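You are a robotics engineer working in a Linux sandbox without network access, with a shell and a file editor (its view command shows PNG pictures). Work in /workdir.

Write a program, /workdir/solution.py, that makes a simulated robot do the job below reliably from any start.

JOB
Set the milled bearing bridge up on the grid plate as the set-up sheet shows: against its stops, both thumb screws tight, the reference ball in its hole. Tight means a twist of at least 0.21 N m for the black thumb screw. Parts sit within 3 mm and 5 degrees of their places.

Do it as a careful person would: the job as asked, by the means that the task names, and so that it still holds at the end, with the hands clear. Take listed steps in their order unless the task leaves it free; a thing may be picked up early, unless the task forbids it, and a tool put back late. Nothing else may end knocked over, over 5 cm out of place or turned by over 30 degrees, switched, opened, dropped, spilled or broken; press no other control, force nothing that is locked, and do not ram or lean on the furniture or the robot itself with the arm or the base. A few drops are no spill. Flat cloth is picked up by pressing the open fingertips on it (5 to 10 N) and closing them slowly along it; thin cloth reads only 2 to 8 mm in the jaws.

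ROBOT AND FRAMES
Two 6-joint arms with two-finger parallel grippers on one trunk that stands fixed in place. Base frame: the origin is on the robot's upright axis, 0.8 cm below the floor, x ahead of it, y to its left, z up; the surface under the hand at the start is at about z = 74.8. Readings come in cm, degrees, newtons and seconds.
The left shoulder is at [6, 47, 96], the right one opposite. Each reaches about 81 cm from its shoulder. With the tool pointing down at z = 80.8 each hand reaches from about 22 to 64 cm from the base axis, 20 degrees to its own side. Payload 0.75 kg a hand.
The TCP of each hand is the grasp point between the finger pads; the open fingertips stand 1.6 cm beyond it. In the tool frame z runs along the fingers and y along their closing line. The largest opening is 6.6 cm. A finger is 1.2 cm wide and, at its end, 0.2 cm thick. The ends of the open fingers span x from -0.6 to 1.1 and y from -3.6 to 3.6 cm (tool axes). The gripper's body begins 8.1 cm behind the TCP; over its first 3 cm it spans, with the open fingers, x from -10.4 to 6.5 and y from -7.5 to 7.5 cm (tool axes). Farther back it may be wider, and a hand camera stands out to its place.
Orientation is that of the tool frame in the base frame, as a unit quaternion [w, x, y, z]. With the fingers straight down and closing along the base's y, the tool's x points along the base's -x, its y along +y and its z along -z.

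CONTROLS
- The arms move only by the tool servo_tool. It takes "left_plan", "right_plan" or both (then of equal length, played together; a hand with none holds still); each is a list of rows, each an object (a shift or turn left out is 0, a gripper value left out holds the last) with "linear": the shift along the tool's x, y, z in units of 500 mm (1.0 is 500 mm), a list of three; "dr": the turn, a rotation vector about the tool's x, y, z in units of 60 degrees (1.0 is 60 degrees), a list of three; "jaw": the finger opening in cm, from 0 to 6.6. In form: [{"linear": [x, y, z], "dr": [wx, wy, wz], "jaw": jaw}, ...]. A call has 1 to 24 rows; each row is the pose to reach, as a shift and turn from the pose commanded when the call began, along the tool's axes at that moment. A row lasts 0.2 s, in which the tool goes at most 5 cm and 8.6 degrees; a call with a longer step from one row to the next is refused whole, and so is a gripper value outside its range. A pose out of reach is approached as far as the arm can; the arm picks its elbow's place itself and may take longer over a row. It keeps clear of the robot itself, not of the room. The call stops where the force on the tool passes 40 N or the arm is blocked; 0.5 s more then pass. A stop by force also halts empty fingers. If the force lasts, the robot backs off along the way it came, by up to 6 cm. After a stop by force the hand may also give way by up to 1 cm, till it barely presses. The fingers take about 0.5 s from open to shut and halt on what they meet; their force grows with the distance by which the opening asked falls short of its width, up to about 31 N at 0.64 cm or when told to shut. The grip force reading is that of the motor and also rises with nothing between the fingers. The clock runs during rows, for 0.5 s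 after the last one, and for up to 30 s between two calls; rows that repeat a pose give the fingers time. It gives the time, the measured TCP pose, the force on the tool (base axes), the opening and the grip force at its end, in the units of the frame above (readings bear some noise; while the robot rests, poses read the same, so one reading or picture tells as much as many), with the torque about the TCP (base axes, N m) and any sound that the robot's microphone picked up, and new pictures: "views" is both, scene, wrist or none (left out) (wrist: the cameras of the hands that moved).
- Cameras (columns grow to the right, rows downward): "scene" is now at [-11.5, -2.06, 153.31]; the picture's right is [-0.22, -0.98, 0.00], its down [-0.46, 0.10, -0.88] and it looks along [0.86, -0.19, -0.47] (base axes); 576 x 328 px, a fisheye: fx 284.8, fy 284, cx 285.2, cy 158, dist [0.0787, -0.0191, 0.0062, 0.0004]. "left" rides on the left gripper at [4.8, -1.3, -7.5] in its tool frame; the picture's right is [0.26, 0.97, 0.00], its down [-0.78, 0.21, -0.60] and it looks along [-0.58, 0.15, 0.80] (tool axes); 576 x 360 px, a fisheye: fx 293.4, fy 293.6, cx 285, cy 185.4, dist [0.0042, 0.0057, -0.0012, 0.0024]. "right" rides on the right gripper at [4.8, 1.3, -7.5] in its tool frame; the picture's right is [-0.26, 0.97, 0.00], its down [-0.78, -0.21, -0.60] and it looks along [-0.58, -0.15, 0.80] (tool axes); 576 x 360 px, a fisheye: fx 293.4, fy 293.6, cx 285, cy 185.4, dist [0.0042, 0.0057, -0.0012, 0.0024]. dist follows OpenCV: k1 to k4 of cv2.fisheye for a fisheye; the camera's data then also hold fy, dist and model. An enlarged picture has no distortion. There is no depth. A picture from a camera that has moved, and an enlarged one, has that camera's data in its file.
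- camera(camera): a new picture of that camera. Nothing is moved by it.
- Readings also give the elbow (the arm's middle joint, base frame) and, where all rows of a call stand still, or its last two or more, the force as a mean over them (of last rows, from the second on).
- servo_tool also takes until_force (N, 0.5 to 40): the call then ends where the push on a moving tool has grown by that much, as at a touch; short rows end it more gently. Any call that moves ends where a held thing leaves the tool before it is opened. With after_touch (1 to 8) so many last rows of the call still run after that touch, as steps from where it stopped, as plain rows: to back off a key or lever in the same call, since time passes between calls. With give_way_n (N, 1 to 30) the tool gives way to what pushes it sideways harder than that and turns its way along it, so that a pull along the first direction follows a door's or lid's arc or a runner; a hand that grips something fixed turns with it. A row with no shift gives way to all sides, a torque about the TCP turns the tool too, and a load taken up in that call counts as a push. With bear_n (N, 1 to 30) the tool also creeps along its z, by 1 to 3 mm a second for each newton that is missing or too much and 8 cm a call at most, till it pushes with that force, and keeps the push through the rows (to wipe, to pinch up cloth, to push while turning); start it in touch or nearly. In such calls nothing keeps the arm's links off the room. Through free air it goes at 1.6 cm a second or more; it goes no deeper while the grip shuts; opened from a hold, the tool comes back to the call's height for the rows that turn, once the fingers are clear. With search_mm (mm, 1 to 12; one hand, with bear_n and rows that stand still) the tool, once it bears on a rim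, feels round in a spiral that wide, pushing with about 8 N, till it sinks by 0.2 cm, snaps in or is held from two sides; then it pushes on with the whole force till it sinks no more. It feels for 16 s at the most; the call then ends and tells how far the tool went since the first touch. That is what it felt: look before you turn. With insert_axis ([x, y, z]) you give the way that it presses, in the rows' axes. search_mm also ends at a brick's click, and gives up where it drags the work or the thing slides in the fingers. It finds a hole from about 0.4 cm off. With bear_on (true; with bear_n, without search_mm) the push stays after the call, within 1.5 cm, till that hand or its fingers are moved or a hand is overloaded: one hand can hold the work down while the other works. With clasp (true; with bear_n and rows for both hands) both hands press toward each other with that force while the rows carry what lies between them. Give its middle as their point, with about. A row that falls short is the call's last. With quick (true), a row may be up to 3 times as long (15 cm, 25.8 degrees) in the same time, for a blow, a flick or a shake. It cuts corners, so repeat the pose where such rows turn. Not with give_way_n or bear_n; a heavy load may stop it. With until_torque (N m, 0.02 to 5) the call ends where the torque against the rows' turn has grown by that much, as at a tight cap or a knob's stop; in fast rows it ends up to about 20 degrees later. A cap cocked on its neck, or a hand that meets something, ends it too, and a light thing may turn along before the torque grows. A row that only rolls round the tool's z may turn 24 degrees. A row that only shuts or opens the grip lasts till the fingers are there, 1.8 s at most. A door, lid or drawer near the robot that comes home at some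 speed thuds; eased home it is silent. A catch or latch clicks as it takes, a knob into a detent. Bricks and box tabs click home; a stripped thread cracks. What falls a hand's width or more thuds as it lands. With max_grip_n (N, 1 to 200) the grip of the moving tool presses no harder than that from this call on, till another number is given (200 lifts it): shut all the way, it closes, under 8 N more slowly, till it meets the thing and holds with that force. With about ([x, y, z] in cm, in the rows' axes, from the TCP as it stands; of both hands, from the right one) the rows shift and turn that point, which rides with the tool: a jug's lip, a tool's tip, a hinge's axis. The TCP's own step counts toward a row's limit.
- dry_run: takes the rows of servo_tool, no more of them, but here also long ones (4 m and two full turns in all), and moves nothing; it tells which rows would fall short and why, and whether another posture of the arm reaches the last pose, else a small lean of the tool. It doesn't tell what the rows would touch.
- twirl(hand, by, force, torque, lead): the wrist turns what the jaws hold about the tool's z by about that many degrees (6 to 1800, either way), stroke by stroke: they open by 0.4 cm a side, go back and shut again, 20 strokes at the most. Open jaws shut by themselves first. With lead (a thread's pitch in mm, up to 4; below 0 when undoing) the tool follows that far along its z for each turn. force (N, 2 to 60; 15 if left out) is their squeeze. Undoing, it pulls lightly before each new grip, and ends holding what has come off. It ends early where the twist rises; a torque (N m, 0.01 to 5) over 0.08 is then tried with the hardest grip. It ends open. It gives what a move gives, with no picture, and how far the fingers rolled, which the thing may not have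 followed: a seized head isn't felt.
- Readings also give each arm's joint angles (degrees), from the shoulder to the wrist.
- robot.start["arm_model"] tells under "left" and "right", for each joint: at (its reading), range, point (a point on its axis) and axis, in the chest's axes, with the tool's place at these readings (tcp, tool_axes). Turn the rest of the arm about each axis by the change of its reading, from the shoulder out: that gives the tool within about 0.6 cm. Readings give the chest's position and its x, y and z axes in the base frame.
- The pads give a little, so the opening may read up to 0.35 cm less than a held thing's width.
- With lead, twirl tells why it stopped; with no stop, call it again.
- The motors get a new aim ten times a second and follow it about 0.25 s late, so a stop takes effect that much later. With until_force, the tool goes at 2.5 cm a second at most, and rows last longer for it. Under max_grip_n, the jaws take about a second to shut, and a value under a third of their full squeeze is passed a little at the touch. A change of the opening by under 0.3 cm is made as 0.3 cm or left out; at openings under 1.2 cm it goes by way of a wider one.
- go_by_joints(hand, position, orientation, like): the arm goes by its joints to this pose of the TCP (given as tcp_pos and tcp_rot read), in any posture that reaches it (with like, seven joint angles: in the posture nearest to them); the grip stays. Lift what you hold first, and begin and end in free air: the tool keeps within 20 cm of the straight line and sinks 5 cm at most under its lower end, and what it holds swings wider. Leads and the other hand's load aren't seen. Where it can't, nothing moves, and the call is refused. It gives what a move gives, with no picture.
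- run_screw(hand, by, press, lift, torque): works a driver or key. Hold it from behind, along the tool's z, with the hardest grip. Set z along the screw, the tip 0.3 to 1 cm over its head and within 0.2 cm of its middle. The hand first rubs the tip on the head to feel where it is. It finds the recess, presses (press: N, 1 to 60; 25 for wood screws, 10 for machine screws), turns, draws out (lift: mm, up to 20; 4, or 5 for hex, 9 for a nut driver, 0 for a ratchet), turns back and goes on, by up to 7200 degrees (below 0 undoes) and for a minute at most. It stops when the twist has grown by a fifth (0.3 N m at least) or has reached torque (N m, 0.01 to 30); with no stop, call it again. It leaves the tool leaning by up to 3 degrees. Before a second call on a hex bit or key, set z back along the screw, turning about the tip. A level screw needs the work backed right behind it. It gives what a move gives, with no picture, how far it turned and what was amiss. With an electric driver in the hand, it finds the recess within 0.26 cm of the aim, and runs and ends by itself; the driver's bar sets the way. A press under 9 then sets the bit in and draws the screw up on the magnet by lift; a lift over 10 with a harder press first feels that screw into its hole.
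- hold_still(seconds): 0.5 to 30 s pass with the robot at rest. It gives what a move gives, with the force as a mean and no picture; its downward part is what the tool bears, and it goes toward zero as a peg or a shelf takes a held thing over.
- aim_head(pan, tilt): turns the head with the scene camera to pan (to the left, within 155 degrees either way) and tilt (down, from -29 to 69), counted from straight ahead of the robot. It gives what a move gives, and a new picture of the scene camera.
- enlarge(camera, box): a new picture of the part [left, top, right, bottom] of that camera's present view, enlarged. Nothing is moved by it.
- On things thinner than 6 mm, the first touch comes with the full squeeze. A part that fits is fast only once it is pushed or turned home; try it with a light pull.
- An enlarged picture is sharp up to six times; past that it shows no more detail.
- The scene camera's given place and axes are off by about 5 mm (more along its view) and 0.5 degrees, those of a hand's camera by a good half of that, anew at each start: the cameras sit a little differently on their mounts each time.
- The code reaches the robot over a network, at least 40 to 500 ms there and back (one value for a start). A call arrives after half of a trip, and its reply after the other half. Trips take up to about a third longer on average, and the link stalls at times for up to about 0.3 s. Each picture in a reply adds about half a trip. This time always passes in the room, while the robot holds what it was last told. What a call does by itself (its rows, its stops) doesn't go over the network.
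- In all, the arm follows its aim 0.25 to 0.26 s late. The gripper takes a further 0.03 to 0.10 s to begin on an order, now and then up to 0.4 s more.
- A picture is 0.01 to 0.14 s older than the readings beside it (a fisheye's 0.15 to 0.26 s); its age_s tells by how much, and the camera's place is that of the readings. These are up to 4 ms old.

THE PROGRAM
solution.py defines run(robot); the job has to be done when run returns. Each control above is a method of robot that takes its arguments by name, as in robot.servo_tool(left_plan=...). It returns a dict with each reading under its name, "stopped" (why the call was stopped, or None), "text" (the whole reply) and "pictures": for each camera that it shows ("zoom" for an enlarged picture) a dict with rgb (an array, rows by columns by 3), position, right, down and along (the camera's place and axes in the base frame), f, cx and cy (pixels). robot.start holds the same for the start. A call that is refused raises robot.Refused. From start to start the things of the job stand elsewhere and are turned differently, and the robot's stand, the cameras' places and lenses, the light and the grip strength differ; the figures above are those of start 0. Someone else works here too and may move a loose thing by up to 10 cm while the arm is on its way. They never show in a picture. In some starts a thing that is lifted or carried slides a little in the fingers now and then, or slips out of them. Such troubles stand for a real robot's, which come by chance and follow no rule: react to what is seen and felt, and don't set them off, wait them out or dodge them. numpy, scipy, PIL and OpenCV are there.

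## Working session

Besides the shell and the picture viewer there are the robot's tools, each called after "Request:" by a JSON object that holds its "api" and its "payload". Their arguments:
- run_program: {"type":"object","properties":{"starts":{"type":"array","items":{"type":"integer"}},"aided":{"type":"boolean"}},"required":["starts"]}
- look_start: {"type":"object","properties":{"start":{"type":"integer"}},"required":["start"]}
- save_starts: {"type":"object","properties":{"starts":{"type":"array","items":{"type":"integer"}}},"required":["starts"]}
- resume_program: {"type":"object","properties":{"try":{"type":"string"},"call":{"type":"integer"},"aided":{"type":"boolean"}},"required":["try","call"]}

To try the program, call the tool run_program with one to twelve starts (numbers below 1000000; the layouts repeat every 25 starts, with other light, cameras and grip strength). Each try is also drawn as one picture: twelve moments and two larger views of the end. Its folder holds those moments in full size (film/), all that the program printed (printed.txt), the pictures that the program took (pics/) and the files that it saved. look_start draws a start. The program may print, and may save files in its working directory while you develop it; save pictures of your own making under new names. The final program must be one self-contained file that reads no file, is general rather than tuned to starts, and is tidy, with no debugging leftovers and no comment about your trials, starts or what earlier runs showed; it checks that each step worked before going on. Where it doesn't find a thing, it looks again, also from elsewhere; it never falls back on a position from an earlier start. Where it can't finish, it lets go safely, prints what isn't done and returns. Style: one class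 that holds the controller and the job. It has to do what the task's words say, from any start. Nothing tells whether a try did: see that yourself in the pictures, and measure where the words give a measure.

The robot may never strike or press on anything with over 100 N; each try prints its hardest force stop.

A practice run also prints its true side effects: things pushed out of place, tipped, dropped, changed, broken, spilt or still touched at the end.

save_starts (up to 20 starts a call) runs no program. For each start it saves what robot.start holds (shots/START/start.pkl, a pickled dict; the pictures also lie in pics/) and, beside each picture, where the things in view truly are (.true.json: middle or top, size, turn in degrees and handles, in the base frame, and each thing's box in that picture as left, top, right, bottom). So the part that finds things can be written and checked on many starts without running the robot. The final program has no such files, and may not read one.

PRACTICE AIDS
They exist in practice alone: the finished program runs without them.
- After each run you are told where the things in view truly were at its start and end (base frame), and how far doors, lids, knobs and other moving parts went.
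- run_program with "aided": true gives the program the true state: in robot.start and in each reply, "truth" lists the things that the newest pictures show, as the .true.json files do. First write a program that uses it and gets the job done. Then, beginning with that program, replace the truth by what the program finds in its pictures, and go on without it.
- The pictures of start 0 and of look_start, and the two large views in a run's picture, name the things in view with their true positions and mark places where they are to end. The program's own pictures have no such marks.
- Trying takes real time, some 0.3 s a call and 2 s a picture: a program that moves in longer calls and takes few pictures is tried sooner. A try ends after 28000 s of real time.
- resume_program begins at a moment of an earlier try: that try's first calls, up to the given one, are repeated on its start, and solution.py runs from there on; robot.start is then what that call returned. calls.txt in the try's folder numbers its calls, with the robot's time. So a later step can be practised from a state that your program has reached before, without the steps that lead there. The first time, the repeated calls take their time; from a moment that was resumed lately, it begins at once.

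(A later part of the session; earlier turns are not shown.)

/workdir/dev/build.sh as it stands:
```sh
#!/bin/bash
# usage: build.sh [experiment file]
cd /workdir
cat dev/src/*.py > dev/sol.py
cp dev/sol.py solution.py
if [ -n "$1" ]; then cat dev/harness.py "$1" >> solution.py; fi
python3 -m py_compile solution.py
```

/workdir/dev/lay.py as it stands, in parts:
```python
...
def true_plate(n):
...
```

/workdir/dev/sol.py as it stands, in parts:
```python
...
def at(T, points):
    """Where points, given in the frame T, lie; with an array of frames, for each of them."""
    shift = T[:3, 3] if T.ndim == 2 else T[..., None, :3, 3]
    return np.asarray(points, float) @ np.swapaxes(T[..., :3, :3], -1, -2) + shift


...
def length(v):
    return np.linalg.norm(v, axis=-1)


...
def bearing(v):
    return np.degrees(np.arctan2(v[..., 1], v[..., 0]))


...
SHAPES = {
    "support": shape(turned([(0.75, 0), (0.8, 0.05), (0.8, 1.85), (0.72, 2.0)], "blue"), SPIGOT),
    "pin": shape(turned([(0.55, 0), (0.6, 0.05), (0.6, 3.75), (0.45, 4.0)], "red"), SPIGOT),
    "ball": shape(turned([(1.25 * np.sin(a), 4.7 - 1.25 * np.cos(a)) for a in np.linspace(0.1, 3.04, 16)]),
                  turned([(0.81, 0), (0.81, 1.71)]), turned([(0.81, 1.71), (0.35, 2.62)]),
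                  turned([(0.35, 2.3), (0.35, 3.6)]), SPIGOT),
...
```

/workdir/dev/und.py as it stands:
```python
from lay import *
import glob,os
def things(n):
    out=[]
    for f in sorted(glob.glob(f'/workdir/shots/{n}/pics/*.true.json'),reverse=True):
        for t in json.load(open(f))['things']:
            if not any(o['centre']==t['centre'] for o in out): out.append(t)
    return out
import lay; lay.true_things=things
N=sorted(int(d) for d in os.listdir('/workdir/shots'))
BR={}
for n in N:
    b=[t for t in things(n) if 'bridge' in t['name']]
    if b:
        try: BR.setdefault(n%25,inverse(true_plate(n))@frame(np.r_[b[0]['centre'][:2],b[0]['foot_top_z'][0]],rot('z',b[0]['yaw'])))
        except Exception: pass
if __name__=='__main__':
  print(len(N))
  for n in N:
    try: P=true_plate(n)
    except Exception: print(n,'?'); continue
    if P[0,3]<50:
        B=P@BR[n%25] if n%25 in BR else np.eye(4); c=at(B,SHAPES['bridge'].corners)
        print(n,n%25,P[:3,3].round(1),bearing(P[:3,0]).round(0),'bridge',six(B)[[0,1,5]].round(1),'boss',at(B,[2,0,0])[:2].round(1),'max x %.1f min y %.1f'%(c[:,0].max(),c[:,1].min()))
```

```bash
cd /workdir/dev && cat > an19.py <<'E'
from und import *
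ran={int(d.split('start')[1]) for d in glob.glob('../runs/0[3-6]*')}
G=[]
for n in N:
    try: P=true_plate(n)
    except Exception: print(n,'?',[(t['name'][:9],t['centre']) for t in things(n)][:2]); continue
    g=next((g for g in G if g[0]==n%25 and length(g[1][:2,3]-P[:2,3])<2),None)
    if g is None: g=[n%25,P,[]]; G.append(g)
    g[2].append(n)
for l,P,ns in sorted(G,key=lambda g:g[0]):
    if min(ns)>=500 and length(P[:2,3]-[57.5,-2])>5 or P[0,3]<50:
        B=P@BR[l]; c=at(B,SHAPES['bridge'].corners)
        print(l,P[:3,3].round(1).tolist(),int(bearing(P[:3,0])),'bx %.1f y %.1f'%(c[:,0].max(),c[:,1].min()),*[f'{n}{"*"*(n in ran)}' for n in ns])
E
python3 an19.py
```

```text
2 [37.8, -43.3, 76.1] -127 bx 11.6 y -63.0 502*
3 [61.9, -16.0, 76.4] -76 bx 49.0 y -44.0 528 678
4 [40.4, -43.3, 76.4] -127 bx 16.8 y -53.9 29 554 679
4 [64.8, -6.4, 76.1] -82 bx 51.9 y -36.5 529
5 [40.5, -42.7, 76.4] -125 bx 18.8 y -60.9 5* 30* 530* 555* 605 630 680
6 [39.8, -68.9, 76.4] -123 bx 19.7 y -77.2 631
8 [39.1, -42.2, 76.9] -127 bx 24.0 y -60.4 633 658 683
9 [55.4, -9.7, 76.8] -89 bx 45.5 y -46.5 534 559 584 634 659 684
10 [36.9, -43.6, 76.4] -129 bx 10.1 y -55.5 560
11 [33.4, -75.5, 76.4] -134 bx 15.8 y -78.4 11*
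11 [47.5, -68.3, 76.2] -134 bx 29.9 y -71.2 661
12 [41.4, -42.3, 75.6] -125 bx 27.2 y -64.0 537* 637
13 [39.0, -41.7, 76.6] -128 bx 15.3 y -45.8 38
14 [39.1, -43.2, 76.6] -128 bx 14.3 y -57.6 14 539
15 [22.1, -55.2, 76.0] -147 bx 6.9 y -51.5 515 640
16 [39.6, -40.7, 76.4] -123 bx 18.7 y -62.3 41*
20 [32.3, -47.6, 76.6] -136 bx 10.9 y -53.2 20 570
20 [56.5, -10.8, 76.8] -91 bx 40.5 y -36.2 520 545 670
22 [51.7, -59.7, 76.6] -125 bx 32.7 y -72.1 622
23 [35.4, -47.0, 76.1] -134 bx 10.1 y -58.3 573 598
24 [39.3, -41.6, 76.1] -126 bx 20.2 y -57.3 574* 599*
24 [64.4, -15.7, 76.6] -81 bx 56.2 y -46.8 699
```

```bash
cd /workdir && bash dev/build.sh && wc -l solution.py && ls runs | tail -5 && diff solution.py dev/final_063.py | head -120
```

```text
1719 solution.py
063_start243
063_start244
063_start245
064_start11
064_start236
380,383c380
<     """Poses, in the frame of the picture's pose, of dark patches of the plate's size, the likeliest first.
< 
<     The rim is judged in eight pieces, as an arm may hide some of them.
<     """
---
>     """Poses, in the frame of the picture's pose, of dark patches of the plate's size, the likeliest first."""
392,396c389,391
<         within, ends, flanks = (cv2.blur(top, size) for size in ((23, 15), (3, 7), (11, 3)))
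<         rims = [np.roll(strip, signs * outer, (1, 0)) - np.maximum(np.roll(strip, signs * inner, (1, 0)), within)
<                 for strip, outer, inner in ((ends, (15, 4), (12, 4)), (flanks, (7, 11), (7, 7)))
<                 for signs in np.array(list(product((1, -1), (1, -1))))]
<         contrast = np.sort(rims, 0)[:5].clip(0).mean(0) - np.sqrt(np.abs(cv2.blur(top * top, (23, 15)) - within**2)) / 2
---
>         within, ends, flanks = (cv2.blur(top, size) for size in ((23, 15), (2, 15), (23, 2)))
>         around = np.min([np.roll(ends, 16, 1), np.roll(ends, -16, 1), np.roll(flanks, 11, 0), np.roll(flanks, -11, 0)], 0)
>         contrast = around - within - np.sqrt(np.abs(cv2.blur(top * top, (23, 15)) - within**2))
454,459d448
< def spans_grid(match):
<     """Whether the matched holes reach all four sides of the grid."""
<     places = GRID[match.used, :2]
<     return all((places == side).sum(0).min() >= 2 for side in (GRID.min(0)[:2], GRID.max(0)[:2]))
< 
< 
978,979c967
<         rounds = (52, FOLDED, 36), (48, SWUNG_BACK, 36), (44, FOLDED, 32), (42, SWUNG_BACK, 25), (50, FOLDED, 25)
<         for (tilt, rest, holes), pan in product(rounds, (0, -45, 45, -80, 80)):
---
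>         for (tilt, rest), pan in product(((52, FOLDED), (48, SWUNG_BACK), (44, FOLDED)), (0, -45, 45, -80, 80)):
991c979
<                 if match and match.used.sum() >= holes and spans_grid(match):
---
>                 if match and match.used.sum() >= 36:
```

```bash
cd /workdir && cat dev/src/70_job.py
```

```text
    # ------------------------------------------------------------ planning

    def rate(self, arm, part, tools, balls):
        """What each pose of the tool costs: more near a joint's limit or an obstacle, and infinity beyond.

        A wrist that is rolled farther than while the arm was learnt costs too, as the hand is then less true.
        """
        q = self.joints(arm, tools)
        ease = np.minimum(comfort(q), comfort(self.joints(arm, raised(tools, 5))))
        room, reached = np.zeros(ease.shape), ease > STRAIN
        balls = np.broadcast_to(balls, ease.shape + balls.shape[-2:])
        room[reached] = clearance(self.bodies(part) + self.fences, tools[reached], balls[reached])
        effort = np.where(ease > 0, (1 - ease / 14).clip(0), 7 - ease) + (np.abs(q[..., 5]) - 45).clip(0) / 80
        return np.where(room > 0.05, effort + (1.6 - 4 * room).clip(0), np.inf)

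    def bench_places(self, part):
        spots = [spot for spot in np.array(list(product((-20, 0, 20), (-16,), (0,))))
                 if all(length((other.pose[:3, 3] - spot)[:2]) > 12 for other in self.parts
                        if other.pose is not None and other is not part)]
        return [frame(spot) @ pose for spot in spots for pose in rests(part.kind, BENCH, 30)]

    def spare_holes(self, part):
        """Where a part can be plugged in for a while: in the plate's first row, or in an emptied hole of its rack."""
        if part.kind not in PLUGGED:
            return []
        poses = np.array([frame(hole + [0, 0, PLUGGED[part.kind]], rot("z", yaw)) for name, hole in HOLES.items()
                          if name[1] == "1" for yaw in range(0, 1 if part.kind in ROUND else 360, 15)]
                         + [other.home for other in self.parts if other.home is not None
                            and other.kind in RACKED and part.kind in RACKED])
        others = self.bodies(part)[len(self.fixed):]
        return list(poses[distance_to(others, at(poses, part.shape.skin)).min(1) > 0.4])

    def route(self, part):
        """The first leg of the easiest way to the part's goal, with the whole way's cost (infinite if there is none).

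        Where no hand can take it there at once, or the present hold keeps failing, it is set down on the way
        and taken again. A clamp may be left swung aside over the bridge, as its screw then pulls it into line.
        """
        def rated(pose, arms, grips):
            tools = alike(part.kind, pose)[:, None] @ np.array([grip.pose for grip in grips])
            balls = np.array([grip.balls for grip in grips])
            return np.concatenate([self.rate(arm, part, tools, balls).min(0) for arm in arms])

        swings = [0, -15, 15, -25, 25, -35, 35] if part.kind == "clamp" else [0]
        carriers = [arm for arm in self.arms if arm.load is part]
        ways = self.hands(), part.grips
        first = (carriers, [grip_at(inverse(part.in_hand), carriers[0].gap, 0)]) if carriers else ways
        effort = np.array([3 + grip.cost for _, grip in product(*ways)])
        start = 0 if carriers else rated(part.pose, *ways) + effort
        stations, costs, legs = [], [], []
        for more, enough in ((lambda _: part.goal @ frame(R=rot("z", swings)), 8),
                             (self.spare_holes, 22), (self.bench_places, np.inf)):
            for pose in more(part):
                stations.append(pose)
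                costs.append(rated(pose, *ways))
                setbacks = sum(np.allclose(pose, place) for place in part.tried)
                legs.append(rated(pose, *first) + 3 * setbacks if carriers else costs[-1])
            to_go = np.full(len(stations), np.inf)
            to_go[:len(swings)] = [5 + abs(swing) / 10 if swing else 0 for swing in swings]
            for _ in range(3):
                to_go = np.minimum(to_go, (costs + effort + (costs + to_go[:, None]).min(0)).min(1))
            total = start + np.array(legs) + to_go[:, None]
            if total.min() < enough:
                break
        station, way = np.unravel_index(total.argmin(), total.shape)
        arm, grip = list(product(*first))[way]
        return Record(cost=total.min(), part=part, arm=arm, grip=part.grip if carriers else grip, place=stations[station])

    def pinch(self, part):
        """Any arm and grip at all that can lift a part from where it has fallen; None if there are none."""
        turns = np.array([pointing(heading, tilt) @ rot("z", roll) for heading, tilt, roll
                          in product(range(0, 360, 15), (10, 28, 42, 54), range(-80, 81, 20))])
        choices = []
        for arm, piece, along, reach in product(self.hands(), part.shape.solids, (0, -0.4, 0.4), (0.25, 0.8)):
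            size, widths = np.ptp(piece.corners, axis=0), np.ptp(turns[:, :, 1] @ at(part.pose, piece.corners).T, axis=1)
            point = piece.middle + along * size * (size == size.max())
            tools = frame(at(part.pose, point), turns) @ frame([0, 0, reach] - TIPS)
            for k in np.flatnonzero((widths < widths.min() + 0.5) & (comfort(self.joints(arm, tools)) > STRAIN)):
                skew = widths[k] - widths.min()
                grip = grip_at(inverse(part.pose) @ tools[k], widths.min(), 2 * skew + 5 * abs(along) - reach, skew + 0.6)
                if clearance([part], tools[k], grip.balls) > 0.1:
                    choices.append((self.rate(arm, part, tools[[k]], grip.balls)[0] + grip.cost, arm, grip))
        cost, *choice = min(choices, key=lambda entry: entry[0], default=[np.inf])
        return choice if cost < np.inf else None

    def stance(self, arm, part, pose, grip, balls):
        """Of the part's poses that are alike, the one that the hand holds most easily with this grip."""
        poses = alike(part.kind, pose)
        tools = poses @ grip
        twist = np.abs(self.joints(arm, tools)[:, [3, 5]]).sum(1)
        return poses[np.argmin(np.minimum(self.rate(arm, part, tools, balls), 9) + twist / 300)]

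    def stroke(self, part):
        """The arm and grip that turn a screw farthest at one go, and the headings that they pass, clockwise."""
        choices = []
        for arm, grip in product(self.hands(), [grip for grip in grips_for(part.kind) if grip.cost < 1.9]):
            headings = bearing(part.goal[:3, 3] - arm.root[:3, 3]) + np.arange(70, -71, -7)
            cost = self.rate(arm, part, part.goal @ frame(R=rot("z", headings)) @ grip.pose, grip.balls)
            choices += [(cost[first:first + count].max() + grip.cost + 25 / count,
                         arm, grip, headings[first:first + count])
                        for count in range(3, 12) for first in range(len(headings) - count + 1)]
        cost, *choice = min(choices,
                            key=lambda entry: entry[0] + abs(entry[3].mean() - bearing(-entry[1].root[:3, 3])) / 500)
        if cost == np.inf:
            raise RuntimeError("no hand can turn the screw")
        return choice

    def way_out(self, pose, corner, deck):
        """Two shifts, the second the whole, by which the slab slides from under the deck past the plate and the holders.

        The corner that it is drawn by comes no nearer to the deck.
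        """
        ways = rot("z", np.arange(0, 360, 10))[:, None, :, 0]
        bends = np.vstack([np.zeros(3), *(ways[::2] * [[1.5], [3]])])[:, None, None]
        shifts = bends + ways * np.arange(0, 25, 2)[:, None]
        room = distance_to([self.fixed[0], *self.fixed[2:]], shifts[..., None, :] + at(pose, SLAB.skin), 1.5).min(-1)
        cramped = (distance_to(deck, corner + 4 * UP, 3) - distance_to(deck, corner + shifts + 4 * UP, 3)).clip(0)
        ends = pose[:3, 3] + shifts
        merit = (distance_to(deck, ends + 5 * UP, 7.5) + 4 * np.minimum.accumulate(room - 5 * cramped, -1)
                 - (length(shifts) + length(ends)) / 15 - 1.5 * bends.any(-1))
        best = np.unravel_index(merit.argmax(), merit.shape)
        return bends[best[0], 0, 0], shifts[best]

    def haul(self, arm, pose, edge):
        """The tool's poses that drag the slab by a corner from under this edge to open bench; None if there are none.

        Where the fingertips only just get onto the corner, they draw it out a little, to get on better next time.
        """
        deck = [body(DECK, arm.root @ frame(-arm.shoulder))]
        corner = SLAB.corners[np.argmax(at(pose, SLAB.corners) @ (edge[:3, 0] + UP))]
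        bend, whole = self.way_out(pose, at(pose, corner), deck)
        turns = np.array([pointing(bearing(edge[:3, 0]) + swerve, tilt)
                          for swerve in range(-70, 71, 5) for tilt in range(-42, -19, 2)])
        for touch, gap, inset, reach in TOUCHES:
            end = bend + unit(whole - bend) * min(reach, length(whole - bend))
            shifts = np.vstack([np.zeros(3), np.linspace(bend, end, 9)])
            tools = frame(at(pose, corner - inset * np.sign(corner) * [1, 1, 0]) + shifts, turns[:, None]) @ touch
            q, balls = self.joints(arm, tools), hand_balls(gap)
            aims = arm.root @ forward(q - trailing(weight_torques(q), 0))
            balls[:, 3] += 0.6 * (balls[:, 2] < 0)
            spare = np.min([comfort(q) / 20, clearance(self.bodies(None) + self.fences[:1], tools, balls) - 0.2,
                            clearance(deck, aims, hand_balls(gap)) - 0.1,
                            clearance(deck, tools, hand_balls(gap))], (0, 2))
            spare[clearance([body(SLAB, pose)], tools[:, 0], hand_balls(gap)) < -0.01] = -1
            if spare.max() > 0:
                return Record(tools=tools[spare.argmax(), [0, 1, -1]], gap=gap, whole=reach == np.inf)
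        return None

    # ------------------------------------------------------------ handling the parts

    def straddle(self, arm, part, grip):
        """Brings the open fingers down round a part, after a close look at it."""
        T, arm.wide = part.pose @ grip.pose, grip.opening
        above = max(at(part.pose, part.shape.corners)[:, 2].max() - at(T, grip.balls[:, :3])[:, 2].min(), 0)
        self.travel(arm, raised(T, above + 1.5), arm.wide)
        self.spot(arm, part, 0.35)
        T = part.pose @ grip.pose
        self.settle(arm, raised(T, above + 0.35), TIPS, 0.06 if arm.wide == OPEN else 0.25)
        self.sink(arm, T[2, 3], short=np.clip(above / 2, 0.3, 0.5))

    def take(self, arm, part, grip):
        """Grips the part and lifts it out. One that leans in its hole is set upright first, as it would jam."""
        arm.fix, part.grip, part.tried = np.eye(4), grip, []
        part.pose = self.stance(arm, part, part.pose, grip.pose, grip.balls)
        self.straddle(arm, part, grip)
        self.jaws(arm, 0)
        pose, part.pose, T = part.pose, None, self.tool(arm)
        if abs(arm.gap + 0.15 - grip.width) > 0.4:
            raise RuntimeError(f"the fingers closed to {arm.gap:.1f} cm on the {part.kind}")
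        arm.load, part.in_hand = part, inverse(T) @ pose
        if 4 < lean(pose) < 33:
            foot = at(pose, -0.8 * UP)
            T = nudge(np.r_[foot, lean(pose) * unit(np.cross(pose[:3, 2], UP))]) @ frame(-foot) @ T
        try:
            self.glide(arm, T, raised(T, 1.5 - part.shape.corners[:, 2].min()), pace=0.4)
        except RuntimeError:
            arm.load = None
            raise

    def release(self, arm, pose):
        """Opens the fingers and lifts them off the part, which stays at that pose."""
        part, arm.load = arm.load, None
        part.pose = pose
        self.jaws(arm, arm.wide)
        self.glide(arm, raised(self.tool(arm), 3.0))

    def carry(self, arm, part, place, offset):
        """Carries the held part to that offset from the place and measures how it sits in the fingers.

        Gives the tool's pose for the part at the place.
        """
        place = self.stance(arm, part, place, inverse(part.in_hand), hand_balls(arm.wide))
        T = frame(offset) @ place @ inverse(part.in_hand)
        behind = 4.5 * unit(T[:3, 2] * [1, 1, 0]) if part.kind == "screw" else np.zeros(3)
        self.travel(arm, frame(-behind) @ T)
        if arm.gap < 0.6:
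            raise RuntimeError(f"the {part.kind} has left the fingers")
        self.check_grid(arm)
        self.spot_in_hand(arm, part)
        T = place @ inverse(part.in_hand)
        if comfort(self.joints(arm, T)) < 2 * STRAIN or clearance(self.bodies(part), T, hand_balls(arm.gap)) < -0.2:
            raise RuntimeError(f"the {part.kind} has slid too far in the fingers")
        return T

    def enter(self, arm, T):
        """Dips the held part's tip into the hole whose rim it meets when the tool is at T."""
        tip, q = at(arm.load.in_hand, arm.load.shape.corners[:, 2].min() * UP), self.joints(arm, T)
        way = at(self.tool(arm, q + SHOULDER), tip) - at(self.tool(arm, q), tip)
        ahead, across = 0.16 * np.cross(T[:3, 1], UP), 0.16 * T[:3, 1]

        def depth():
            return at(T, tip)[2] - at(self.tool(arm), tip)[2]

        for aside in (0, -ahead, across, -across, ahead):
            self.settle(arm, frame(0.5 * way / way[2] - 0.1 * UP + aside) @ T, tip, 0.1, way=way)
            for wanted in (0.55, 0.85):
                self.dip(arm, (depth() - wanted) / way[2])
                if arm.wrench[2] > 4.5:
                    break
                if depth() >= 0.3:
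                    return
        raise RuntimeError(f"the {arm.load.kind} did not enter its hole")

    def put(self, arm, part, place):
        """Brings the held part to the place, sets it in and looks whether it is there."""
        part.tried.append(place)
        final = np.allclose(place, part.goal)
        if final and part.kind == "bridge":
            T = self.carry(arm, part, place, [0.4, -0.4, 3.4])
            self.settle(arm, frame([0.4, -0.4, 2.35]) @ T, part.in_hand[:3, 3], 0.15)
            self.sink(arm, T[2, 3] + 0.5)
            self.lay_against_stops(arm, part)
        elif final and part.kind == "screw":
            place = raised(place, THREAD)
            self.lead_through(arm, self.carry(arm, part, place, 6.2 * UP), self.clamp_of(part))
        elif part.kind in PLUGGED and lean(place) < 1:
            depth = -part.shape.corners[:, 2].min() - PLUGGED[part.kind]
            T = self.carry(arm, part, place, (depth + 1.4) * UP)
            self.enter(arm, raised(T, depth))
            if part.kind not in RACKED:         # the others slide home by their own weight, where a push may jam them
                self.sink(arm, T[2, 3] - 0.1, 3)
        else:
            self.sink(arm, self.carry(arm, part, place, 1.8 * UP)[2, 3] - 0.1, 1)
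        self.release(arm, place)
        self.spot(arm, part, 0.12)
        if final and part.kind == "bridge":
            self.review(part)

    def lay_down(self, arm):
        """Lays the held part on the bench as it sits in the fingers. It has to be looked for afterwards."""
        part, balls = arm.load, hand_balls(arm.wide)
        tools = np.array([frame(place[:3, 3], pointing(heading, tilt)) for place in self.bench_places(part)[::4]
                          for heading in range(0, 360, 20) for tilt in range(-30, 51, 10)])
        tools[:, 2, 3] += BENCH - at(tools @ part.in_hand, part.shape.corners)[..., 2].min(1)
        T = tools[np.argmin(self.rate(arm, part, tools, balls) + at(tools @ part.in_hand, [part.shape.middle])[:, 0, 2])]
        self.travel(arm, raised(T, 2))
        self.sink(arm, T[2, 3], short=2)
        part.last = T @ part.in_hand
        self.release(arm, None)

    def drag(self, arm, haul):
        """Presses the fingertips on the slab and draws them along. Tells whether they stayed on it."""
        start, end = haul.tools[[0, -1]]
        back, arm.wide = -unit(start[:3, 2] * [1, 1, 0]), haul.gap
        self.travel(arm, frame(3 * back + 7 * UP) @ start, haul.gap)
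        self.glide(arm, frame(2.5 * back + 1.5 * UP) @ start, raised(start, 0.15), pace=0.4)
        path = self.line(arm, *haul.tools, pace=0.3)
        self.play(arm, [(aim, haul.gap) for aim in self.aims(arm, path)[1:] + yielding(path, -10 * UP)])
        stayed = self.tool(arm)[2, 3] > end[2, 3] - 0.35
        self.glide(arm, frame(back + 2 * UP) @ end)
        return stayed

    def uncover(self, part):
        """Drags the bridge from under the robot's deck if the fingertips can get at it. Tells whether it came out."""
        part.pose = None
        for arm, edge in [(arm, edge) for arm in self.hands() for edge in self.deck_edges(arm)]:
            arm.fix = np.eye(4)
            for _ in range(4):
                pose = self.peek(arm, edge)
                haul = pose is not None and self.haul(arm, pose, edge)
                if not haul:
                    break
                part.last = haul.tools[-1] @ inverse(haul.tools[0]) @ pose
                if self.drag(arm, haul) and haul.whole:
                    return True
                edge = edge @ frame([0, at(inverse(edge), haul.tools[0, :3, 3])[1], 0])
        return False

    def lay_against_stops(self, arm, part):
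        """Lays the held bridge on its supports so that it just leans on the pins, which a firm push would tilt."""
        goal = frame(0.7 * np.mean(self.drifts[-2:], 0)) @ part.goal if self.drifts else part.goal
        T = frame([-0.03, 0.04, 0]) @ goal @ inverse(part.in_hand)
        for attempt in range(8):
            self.settle(arm, raised(T, 0.3), part.in_hand[:3, 3], 0.08, 0.5)
            self.sink(arm, T[2, 3], 2)
            if np.abs(stop_gaps(goal, self.tool(arm) @ part.in_hand) + 0.03).max() < 0.07 + 0.01 * attempt:
                return

    def clamp_of(self, screw):
        return min((part for part in self.parts if part.kind == "clamp"),
                   key=lambda part: length(part.goal[:3, 3] - screw.goal[:3, 3]))

    def lead_through(self, arm, T, clamp):
        """Leads the held screw through its clamp, and on to the tool's pose T at the start of the thread."""
        seen = self.look_at(arm, clamp, clamp.pose, [0.12, 0.12, 0.15, 1.5, 1.5, 3], pivot_of(clamp))
        clamp.pose = clamp.pose if seen is None else seen
        aside = at(clamp.pose, [3, 0, 4.2]) - at(clamp.goal, [3, 0, 4.2])
        self.enter(arm, frame(aside + 4.2 * UP) @ T)
        self.sink(arm, T[2, 3] + 2.9)
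        self.glide(arm, raised(T, 2.2), raised(T, 1.5), pace=0.3)
        clamp.pose = clamp.goal
        self.sink(arm, T[2, 3] - 0.1, 2)

    def tighten(self, part):
        """Runs a thumb screw down till it withstands the twist, then pulls it up and tries it twice more.

        Tells whether it took the thread at all.
        """
        arm, grip, headings = self.stroke(part)
        part.pose = frame(part.pose[:3, 3], rot("z", headings[0]))
        self.straddle(arm, part, grip)
        height, advance = part.pose[2, 3], PITCH * np.ptp(headings) / 360

        def arc(heading, jaw, push=0):
            swing = wrap(heading - bearing((self.tool(arm) @ inverse(grip.pose))[:3, 0]))
            turns = rot("z", np.linspace(heading - swing, heading, int(abs(swing) / 7.2) + 2)[1:])
            path = self.joints(arm, frame([*part.goal[:2, 3], height], turns) @ grip.pose)
            return [(aim, jaw) for aim in aims_along(arm.q, path)[1:] + yielding(path, -push * UP)]

        limits, felt = [TWIST, 2 * TWIST, 2 * TWIST] * 2 + [TWIST], [0]
        for count in range(int(1.6 * THREAD / advance) + len(limits)):
            self.play(arm, [(arm.aim, 0)])
            # The twist swells and ebbs while the pads slip over the knurl, so it is then read at every step.
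            stepwise = limits[0] == TWIST and max(felt[-3:]) > TWIST / 2
            for heading in headings[1:] if stepwise else headings[-1:]:
                stopped = self.play(arm, arc(heading, 0, 2 * (count < 3)), until_torque=limits[0])
                part.twists.append(arm.wrench[5])
                friction = min(np.median(part.twists[:15]), 0.12)
                felt.append(limits[0] if stopped else part.twists[-1] - friction)
                if felt[-1] >= TWIST:
                    break
            if stopped:
                self.jaws(arm, arm.wide)
                self.steady(arm)
            if felt[-1] >= TWIST or limits[0] > TWIST:
                limits.pop(0)
            if not limits:
                break
            height = max(height - advance, part.goal[2, 3])
            self.play(arm, [(arm.aim, arm.wide)] + arc(headings[0], arm.wide))
        arm.load = part
        self.release(arm, frame([*part.goal[:2, 3], height]))
        self.spot(arm, part, 0.12)
        proud = part.pose[2, 3] > part.goal[2, 3] + 0.3
        if proud != bool(limits):
            raise RuntimeError("the screw did not come tight on its clamp")
        return not proud

    def recover(self, tries=4):
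        """Brings the hands clear after a setback. What is still held stays in the fingers, unless it is stuck."""
        try:
            for arm in self.arms:
                if arm.load and (arm.gap < 0.6 or tries < 3):
                    arm.load.last, arm.load = self.tool(arm), None
                if not arm.parked:
                    if not arm.load:
                        self.jaws(arm, arm.wide)
                    self.rise(arm)
                    self.steady(arm)
        except RuntimeError:
            if tries == 1:
                raise
            self.recover(tries - 1)

    def persist(self, action, subject):
        """Does an action, and begins it anew after a setback, twice at the most."""
        for _ in range(2):
            try:
                return action(subject)
            except RuntimeError:
                self.recover()
        return action(subject)

    # ------------------------------------------------------------ the job

    def in_place(self, part):
        off = inverse(part.goal) @ part.pose
        if part.kind == "bridge":
            slack = np.interp(len(self.drifts), (3, 10), (0.17, 0.27))
            return (np.abs(stop_gaps(part.goal, part.pose) + 0.03).max() < slack
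                    and abs(off[2, 3]) < 0.25 and lean(off) < 2.5)
        rise = THREAD + 0.3 if part.kind == "screw" else 0.3
        return (length(off[:2, 3]) < 0.4 and -0.4 < off[2, 3] < rise and lean(off) < 5
                and (part.kind in ROUND or abs(bearing(off[:3, 0])) < 42))

    def advance(self, spare):
        """Takes one of these like parts a leg nearer to their goal, one that has left its holder first.

        One that has no way there, or keeps failing as it is held, is laid on the open bench.
        Tells whether anything could be done.
        """
        held = [arm.load for arm in self.arms if arm.load]
        known = [part for part in spare if part.pose is not None]
        strays = [part for part in known if part.pose is not part.home]
        # The sheets can only stand behind whatever is seen lying on the bench.
        self.fences[0].pose[1, 3] = max([BACK] + [at(part.pose, part.shape.corners)[:, 1].max() + 1.5 for part in strays])
        for parts in [held] if held else [strays, known]:
            leg = min(map(self.route, parts), key=lambda leg: leg.cost, default=None)
            if leg and leg.cost < np.inf and not (held and len(leg.part.tried) > 4):
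                cost = leg.grip.cost
                leg.grip.cost += 0.7 + 0.4 * cost       # stays if the leg fails, so that another grip is tried next
                if not held:
                    self.take(leg.arm, leg.part, leg.grip)
                self.put(leg.arm, leg.part, leg.place)
                leg.grip.cost = cost
                return True
        if held:
            self.lay_down(leg.arm)
            return True
        for part in strays:
            choice = self.pinch(part)
            if choice:
                self.take(choice[0], part, choice[1])
                self.lay_down(choice[0])
                return True
            part.last, part.pose = part.pose, None
        return spare[0].kind == "bridge" and self.uncover(spare[0])

    def step(self, kind, goal):
        """Does one step of the sheet, and goes on trying till a part of that kind is seen at the goal."""
        spare = [part for part in self.parts if part.kind == kind and not part.done]
        for part in spare:
            part.goal = goal
        dead_ends, problem = 0, f"the {kind} does not stay in its place"
        for _ in range(24):
            try:
                missing = [part for part in spare if part.pose is None]
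                if missing and not any(arm.load for arm in self.arms):
                    self.find(missing)
                for part in spare:
                    if part.pose is not None and self.in_place(part) and (kind != "screw" or self.tighten(part)):
                        part.done = True
                        return
                dead_ends += not self.advance(spare)
            except RuntimeError as trouble:
                problem = trouble
                self.recover()
            if dead_ends > 2:
                raise RuntimeError(f"no {kind} was found that a hand can bring to its place")
        raise RuntimeError(problem)

    def prepare(self):
        """Finds the plate and the parts, and learns the arms."""
        self.find_plate()
        for arm in self.arms:
            arm.root = self.base @ frame(arm.shoulder)
            self.persist(self.learn_arm, arm)
        if not self.hands():
            raise RuntimeError("neither hand's camera found the plate")
        self.persist(self.find, self.parts)
        for part in self.parts:
            part.home = part.pose
        for kinds in (RACKED, ("clamp",), ("screw",)):
            poses = [part.pose for part in self.parts if part.kind in kinds and part.pose is not None]
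            self.fixed += [holder(kinds[0], poses)] if poses else []
        for part in self.parts:
            if part.kind == "bridge" and part.pose is None:
                try:
                    self.uncover(part)
                except RuntimeError:
                    self.recover()
                self.persist(self.find, [part])

    def withdraw(self):
        """Lays down what is still held and takes both hands clear."""
        for arm in self.arms:
            if arm.load:
                self.lay_down(arm)
        for arm in self.arms:
            self.park(arm)

    def run(self):
        steps = list(SHEET)
        try:
            self.prepare()
            for kind, _, goal in SHEET:
                self.step(kind, goal)
                steps.pop(0)
        except RuntimeError as trouble:
            print(f"Stopped: {trouble}.")
        try:
            self.withdraw()
        except RuntimeError as trouble:
            print(f"The hands are not clear: {trouble}.")
        for kind, where, _ in steps:
            print(f"Not done: the {kind} at {where}.")
        if not steps:
            print("The bridge is set up as the sheet shows.")


def run(robot):
    SetUp(robot).run()
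```

```bash
cd /workdir && cp solution.py dev/final_064.py && bash dev/build.sh dev/e16.py && wc -l solution.py && cat dev/e16.py | head -120
```

```text
1835 solution.py
_peeping=peeping
def peeping(shot,edge,obstacles):
    t=time.process_time(); pose=_peeping(shot,edge,obstacles); job=JOB[0]; keep('peek',job,shots=[shot],pose=pose,edge=edge)
    say('#%d PEEK'%job.robot.n,'%.0fs'%(time.process_time()-t),None if pose is None else (six(pose)[[0,1,5]],at(inverse(edge)@pose,SLAB.corners)[:,0].max().round(1)),truth(job)); job.peeked=pose; return pose
def truth(job): return [(x['centre'],x['yaw']) for x in job.robot.last.get('truth',[]) if 'bridge' in x['name']]
_drag=SetUp.drag
def drag(s,arm,h):
    a,m,b=h.tools; PT=HEEL if h.gap==0 else TIPS+[0,np.sign(a[2,1])*h.gap/2,0]
    g=s.glide; D=frame(arm.shoulder)@inverse(arm.root); inset=lambda T:[6.83,2.87,1.2]-np.abs(at(inverse(s.peeked)@T,PT))
    say('  DRAG',at(D@a,PT),at(D@m,PT)[:2],at(D@b,PT)[:2],'gap',h.gap,'tilt %.0f'%(180-lean(a)),s.joints(arm,a).round(0),'inset',inset(a))
    def glide(*p,**k):
        if len(p)==2: s.st(arm,'end',s.tool(arm)[:3,3]-b[:3,3]); keep('end',s,shots=[s.snap(arm)]); say(truth(s))
        g(*p,**k)
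        if len(p)==3: s.st(arm,'on',inset(s.tool(arm))); keep('on',s,shots=[s.snap(arm)])
    s.glide=glide
    try: return _drag(s,arm,h)
    finally: del s.glide
Dev.drag=drag
def run(robot):
    job=Dev(Logged(robot)); JOB.append(job); steps(job,-1); job.withdraw()
```

```bash
cd /workdir && cat dev/src/60_see.py
```

```text
    # ------------------------------------------------------------ looking

    def snap(self, arm):
        shot = picture(self.call("camera", camera=arm.name)["pictures"][arm.name])
        shot.camera, shot.pose, shot.screens = arm.name, self.tool(arm) @ arm.mount, [fingers(arm.gap, self.tool(arm))]
        return shot

    def view(self, arm):
        """The hand camera's present view, without a new picture."""
        return Record(**dict(vars(arm.lens), camera=arm.name, given=arm.told @ arm.told_mount,
                             pose=self.tool(arm) @ arm.mount, screens=[fingers(arm.gap, self.tool(arm))]))

    def zoom(self, view, points, border=8):
        """An enlarged picture of the part of this view that shows the points."""
        spots = pixels(view, points)
        size = np.array(view.rgb.shape[1::-1])
        side = int(np.clip(np.ptp(spots, axis=0).max() + 2 * border, 96, size[1]))
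        corner = np.clip((spots.min(0) + spots.max(0) - side) / 2, 0, size - side).astype(int)
        reply = self.call("enlarge", camera=view.camera, box=[*corner.tolist(), *(corner + side).tolist()])
        shot = picture(reply["pictures"]["zoom"])
        shot.camera, shot.screens = view.camera, view.screens
        shot.pose = view.pose @ frame(R=view.given[:3, :3].T @ shot.given[:3, :3])
        return shot

    def turn_head(self, pan, tilt):
        shot = picture(self.call("aim_head", pan=float(pan), tilt=float(tilt))["pictures"]["scene"])
        shot.camera, shot.pose = "scene", shot.given
        return shot

    def find_plate(self):
        """Finds the grid plate with the head's camera, and a way for the arms to wait that leaves it in view."""
        rounds = (52, FOLDED, 36), (48, SWUNG_BACK, 36), (44, FOLDED, 32), (42, SWUNG_BACK, 25), (50, FOLDED, 25)
        for (tilt, rest, holes), pan in product(rounds, (0, -45, 45, -80, 80)):
            if pan == 0:
                self.rest = rest
                for arm in self.arms:
                    arm.parked = False
                    self.park(arm)
            view = self.turn_head(pan, tilt)
            guesses = plate_guesses(view, 76)
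            for plate in [T for T in guesses if abs(bearing(T[:3, 3] - view.given[:3, 3]) - pan) < 27][:2]:
                view.pose = inverse(plate) @ view.given
                shot = self.zoom(view, GRID)
                match = search_grid(shot, np.zeros(3), [1.2, 1.8, 0.5], [0.3, 0.3, 3])
                if match and match.used.sum() >= holes and spans_grid(match):
                    view.pose = match.pose @ inverse(shot.pose) @ view.pose
                    plate = view.given @ inverse(view.pose)
                    self.scene, self.base = view, inverse(frame(plate[:3, 3], rot("z", bearing(plate[:3, 0]))))
                    # The hands keep off the robot's deck.
                    self.fences.append(body(shape(box((-40, 18.5), (-61.5, 61.5), (76, 85))), self.base))
                    return
        raise RuntimeError("the grid plate was not found")

    def vantage(self, arm, point, swerve, tilt, roll, distance):
        """A pose of the tool from which the hand's camera sees the point, or None."""
        R = pointing(bearing(point - arm.root[:3, 3]) + swerve, tilt) @ rot("z", roll)
        T = frame(point - at(frame(R=R) @ arm.mount, [0, -0.12 * distance, distance]), R)
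        T[2, 3] = max(T[2, 3], 11)
        for _ in range(12):
            if comfort(self.joints(arm, T)) > 0 and clearance(self.fences, T, hand_balls(OPEN)) > 1:
                return T
            T[:2, 3] += 1.5 * unit(arm.root[:2, 3] - T[:2, 3])
        return None

    def calibrate(self, arm):
        """Fits the arm's stand, its joints' errors and its camera's seat to all its views of the grid."""
        q = np.array([view.q for view in arm.views])
        seen = inverse(np.array([view.pose for view in arm.views]))
        floor = np.diag([0.015] * 3 + [0.05] * 3) ** 2
        weights = inverse(np.linalg.cholesky(np.array([view.spread + floor for view in arm.views])))
        doubt = np.r_[0.8, 0.8, 0.8, 0.1, 0.1, 0.6, 1, 1, 1, 3, 3, 3, 0, 0.05, 0.05, 0.2, 0.2, 0, [0.3] * 6]

        def misfit(x):
            stand, arm.offset, arm.flex, seat = (x * doubt).reshape(4, 6)
            arm.root, arm.mount = nudge(stand) @ self.base @ frame(arm.shoulder), arm.told_mount @ nudge(seat)
            return np.r_[(weights @ six(seen @ self.tool(arm, q) @ arm.mount)[..., None]).ravel(), x]

        misfit(least_squares(misfit, np.zeros(24)).x)

    def learn_arm(self, arm):
        """Looks at the empty plate from several sides to learn where this hand truly goes."""
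        if length(arm.root[:2, 3]) > 92:
            return
        ways = [(0, 10, 0, 24), (35, 12, 0, 25), (-35, 12, 0, 25), (0, 22, 0, 36), (0, 15, 45, 24), (0, 15, -45, 24),
                (0, 30, 0, 15)]
        spare = [(0, 40, 25, 15), (0, 40, -25, 15), (18, 42, 0, 15), (-18, 42, 0, 15), (0, 48, 0, 12)]
        for way in ways + spare:
            T = self.vantage(arm, np.zeros(3), *way)
            if T is None or way in spare and len(arm.views) >= 6:
                continue
            self.travel(arm, T, OPEN)
            shot = self.snap(arm)
            doubt = 0.4 if arm.views else 1
            match = search_grid(shot, self.tool(arm)[:3, 3], [0.6 * doubt] * 3, [2.5 * doubt] * 3)
            if match and match.used.sum() >= 18:
                match.q = arm.q
                arm.views.append(match)
                self.calibrate(arm)

    def hands(self):
        return [arm for arm in self.arms if len(arm.views) >= 4]

    def check_grid(self, arm):
        """Corrects the hand's place by the holes that it sees from where it is, and gives that picture."""
        shot = self.snap(arm)
        match = match_grid(shot, *dark_spots(shot), shot.pose, (8, 4, 2))
        if match and match.used.sum() >= 6 and match.error < 0.6:
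            doubt = np.diag([0.1] * 3 + [0.2] * 3) ** 2
            pose = shot.pose @ nudge(doubt @ inverse(doubt + 2 * match.spread) @ six(inverse(shot.pose) @ match.pose))
            arm.fix, shot.pose = pose @ inverse(shot.pose) @ arm.fix, pose
        return shot

    def vacant(self, part, pose, shot):
        """Whether what the picture shows at that pose is none of the other known parts of this kind."""
        twins = [other for other in self.parts
                 if other.kind == part.kind and other.pose is not None and other is not part]
        eye, middle = shot.pose[:3, 3], part.shape.middle
        in_line = hidden_by(twins, eye, 2 * at(pose, part.shape.skin) - eye, 0.3).mean()
        return in_line < 0.8 and all(length(at(pose, middle) - at(twin.pose, middle)) > 1.2 for twin in twins)

    def look_at(self, arm, part, pose, doubt, pivot, sure=0.42):
        """The pose, near the expected one, in which the hand's camera shows the part; None if it does not."""
        shot = self.zoom(self.view(arm), at(pose, part.shape.skin), 8 + 40 * max(doubt[:3]))
        best, plain = None, 1.3 if part.kind in ("support", "pin") else 1       # plain shapes have to fit better
        for width in (1, 2.5, 1.5):
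            fit = fit_body(body(part.shape, best.pose if width == 1.5 else pose), [shot], width * np.array(doubt),
                           self.bodies(part), pivot, sheen=True)
            if best is None or fit.merit > best.merit + 0.02:
                best = fit
            if best.merit > 0.68 * plain:
                break
        return best.pose if best.merit > sure * plain and self.vacant(part, best.pose, shot) else None

    def spot(self, arm, part, doubt):
        """Measures where a part rests."""
        part.last = part.pose
        part.pose = self.look_at(arm, part, part.pose, [doubt, doubt, 0.15, 1.5, 1.5, 3], pivot_of(part))
        if part.pose is None:
            raise RuntimeError(f"the {part.kind} is not where it was expected")

    def spot_in_hand(self, arm, part):
        """Measures how a part sits in the fingers."""
        pose = self.look_at(arm, part, self.tool(arm) @ part.in_hand, [0.18, 0.08, 0.18, 1.5, 5, 1.5],
                            inverse(part.in_hand) @ frame(TIPS / 2))
        if pose is None:
            raise RuntimeError(f"the {part.kind} is not seen in the fingers")
        part.in_hand = inverse(self.tool(arm)) @ pose

    def hover(self, point, distance, tilts):
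        """Brings the nearest hand that can see the point over it, and gives that arm; None if neither can."""
        for arm, tilt in product(sorted(self.hands(), key=lambda arm: length(arm.root[:3, 3] - point)), tilts):
            T = self.vantage(arm, point, 0, tilt, 0, distance)
            if T is not None:
                self.travel(arm, T, OPEN)
                return arm
        return None

    def overview(self, points):
        """An enlarged picture from the head's camera, with the arms out of its way."""
        for arm in self.arms:
            self.park(arm)
        return self.zoom(self.scene, points)

    def survey(self, near):
        """Pictures of the bench, nearest to that place first: from the head's camera, then from the hands'."""
        def places(us, vs):
            return sorted((np.array([u, v, 0.0]) for u in us for v in vs), key=lambda place: length(place - near))

        for place in places((-27, 0, 27), (-8,)) + places((-36, -12, 12, 36), (-24,)) + places((-50, -14, 14, 50), (-2,)):
            yield self.overview([place])
        for place in [near * [1, 1, 0], *places((-30, -10, 10, 30), (-18, 2))]:
            arm = self.hover(place, 24, (-10, -30, -50))
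            if arm:
                yield self.snap(arm)

    def candidates(self, shot, part, count):
        """Poses in which the picture shows a part like this one that is not known yet, the surest first.

        A part that has not been seen so far is looked for in its holder, a lost one in any pose.
        """
        kind, form, lost = part.kind, part.shape, part.last is not None
        heights = {(STORED[kind], STORED[kind])}
        if lost:
            heights |= {(part.goal[2, 3], 0), (PLUGGED.get(kind, 0), 0)}
        stances = [(frame([0, 0, height], rot("z", yaw)), ground)
                   for height, ground in heights for yaw in range(0, 1 if kind in ROUND else 360, 10)]
        if lost:
            for ground in (BENCH, 0, 3.2):
                stances += [(pose, ground) for pose in rests(kind, ground, 10)]
                stances.append((frame((ground - form.corners[:, 2].min()) * UP), ground))
            stances += [(frame((PLUGGED.get(kind, 1) + 0.7) * UP, rot("z", yaw) @ rot("y", tilt) @ rot("z", -yaw)), 0)
                        for yaw in range(0, 360, 30) for tilt in (10, 22)]

        def wanted(places, ground):
            beside = distance_to([self.fixed[0], *self.fixed[2:]], places * [1, 1, 0] - [0, 0, 1.5])
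            return (places[:, 1] < BACK + 8 * lost) & ((not lost) | (beside > -1 if ground == BENCH else beside < 1))

        def apart(A, B):
            return length(at(A, form.skin) - at(B, form.skin)).max()

        known = [other for other in self.parts if other.pose is not None]
        doubt = [0.3, 0.3, 0.3, 6, 6, 6] if lost else [0.25, 0.25, 0.05, 0, 0, 5]
        tried, fits = [], []
        for merit, pose, ground in sightings(form, stances, shot, wanted):
            if merit < 0.5 or len(tried) > count + 3:
                break
            if (all(apart(pose, other) > 2.5 for other in tried) and self.vacant(part, pose, shot)
                    and distance_to(known, at(pose, form.solids[0].middle)) > 0.8):
                tried.append(pose)
                thing = body(form, pose)
                fits.append(fit_body(thing, [shot], doubt, [body(GROUND, frame([0, 0, ground])), *known], pivot_of(thing)))
        return [fit.pose for fit in sorted(fits, key=lambda fit: -fit.merit - 0.25 * fit.shown)
                if fit.merit > 0.57 and (lost or distance_to(self.fixed[:1], at(fit.pose, form.skin)).min() > -0.7)]

    def confirm(self, part, shot):
        """Looks again at a part that was sighted in this picture, and forgets it if it is not there.

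        A lost part is measured from close by, and so is the bridge unless the head's camera has shown it.
        Any other part only needs a picture that does not cut it off.
        """
        middle = at(part.pose, part.shape.middle)
        if part.last is not None or part.kind == "bridge" and shot.camera != "scene":
            arm = self.hover(middle, 19, (15, 30, -15, -40))
            part.pose = arm and self.look_at(arm, part, part.pose, [0.3, 0.3, 0.8, 5, 5, 5],
                                             pivot_of(part, shot.pose[:3, :3]), 0.5)
        elif shot.camera == "scene" and not inside(shot, pixels(shot, at(part.pose, part.shape.skin)), 20).all():
            part.pose = None
            poses = self.candidates(self.overview([middle]), part, 1)
            part.pose = next((pose for pose in poses if self.vacant(part, pose, shot)), None)

    def find(self, parts):
        """Looks for these parts till all are found or there is nowhere left to look from."""
        for shot in self.survey(np.zeros(3) if parts[0].last is None else parts[0].last[:3, 3]):
            for kind in SHAPES:
                missing = [part for part in parts if part.kind == kind and part.pose is None]
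                for pose in self.candidates(shot, missing[0], len(missing)) if missing else ():
                    if missing and self.vacant(missing[0], pose, shot):
                        missing[0].pose = pose
                        self.confirm(missing[0], shot)
                        missing = [part for part in missing if part.pose is None]
            if all(part.pose is not None for part in parts):
                return
        for part in parts:
            if part.pose is None and part.last is None:
                part.last = np.eye(4)

    def deck_edges(self, arm):
        """Frames on the bench under the edge of the robot's deck, x outward, where it juts over this arm's work."""
        edges = arm.root @ frame(-arm.shoulder) @ np.array(
            [frame([x, arm.side * y, 75], rot("z", arm.side * yaw))
             for x, y, yaw in ((17.9, 53, 0), (17.9, 38, 0), (11, 60.6, 90), (-4, 60.6, 90))])
        return [frame([*edge[:2, 3], BENCH], rot("z", bearing(edge[:3, 0]))) for edge in edges if edge[1, 3] > -32]

    def peek(self, arm, edge):
        """Looks for the bridge under this edge of the deck. Gives its slab's pose or None."""
        T = edge @ frame([7, 0, 9.5], pointing(0, -35))
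        if comfort(self.joints(arm, T)) < 0 or clearance(self.bodies(None) + self.fences, T, hand_balls(0)) < 1:
            return None
        self.travel(arm, T, 0)
        shot = self.zoom(self.view(arm), at(edge, [[2, -11, 0], [2, 11, 0]]))
        shot.screens.append(body(DECK, arm.root @ frame(-arm.shoulder)))
        return peeping(shot, edge, [self.fixed[0], *self.fixed[2:]])

    def review(self, part):
        """Measures the bridge on the plate again with the head's camera, and notes how far the hand had it wrong."""
        fit = fit_body(part, [self.overview(GRID)], [0.15, 0.15, 0.03, 1, 1, 2], self.bodies(part), pivot_of(part))
        part.last, part.pose = part.pose, None
        if fit.merit > 0.4:
            part.pose = fit.pose
            self.drifts.append((at(part.last, part.shape.middle) - at(part.pose, part.shape.middle)) * [1, 1, 0])
```

```bash
cd /workdir && bash dev/build.sh && cmp solution.py dev/final_064.py && echo clean
```

```text
clean
```

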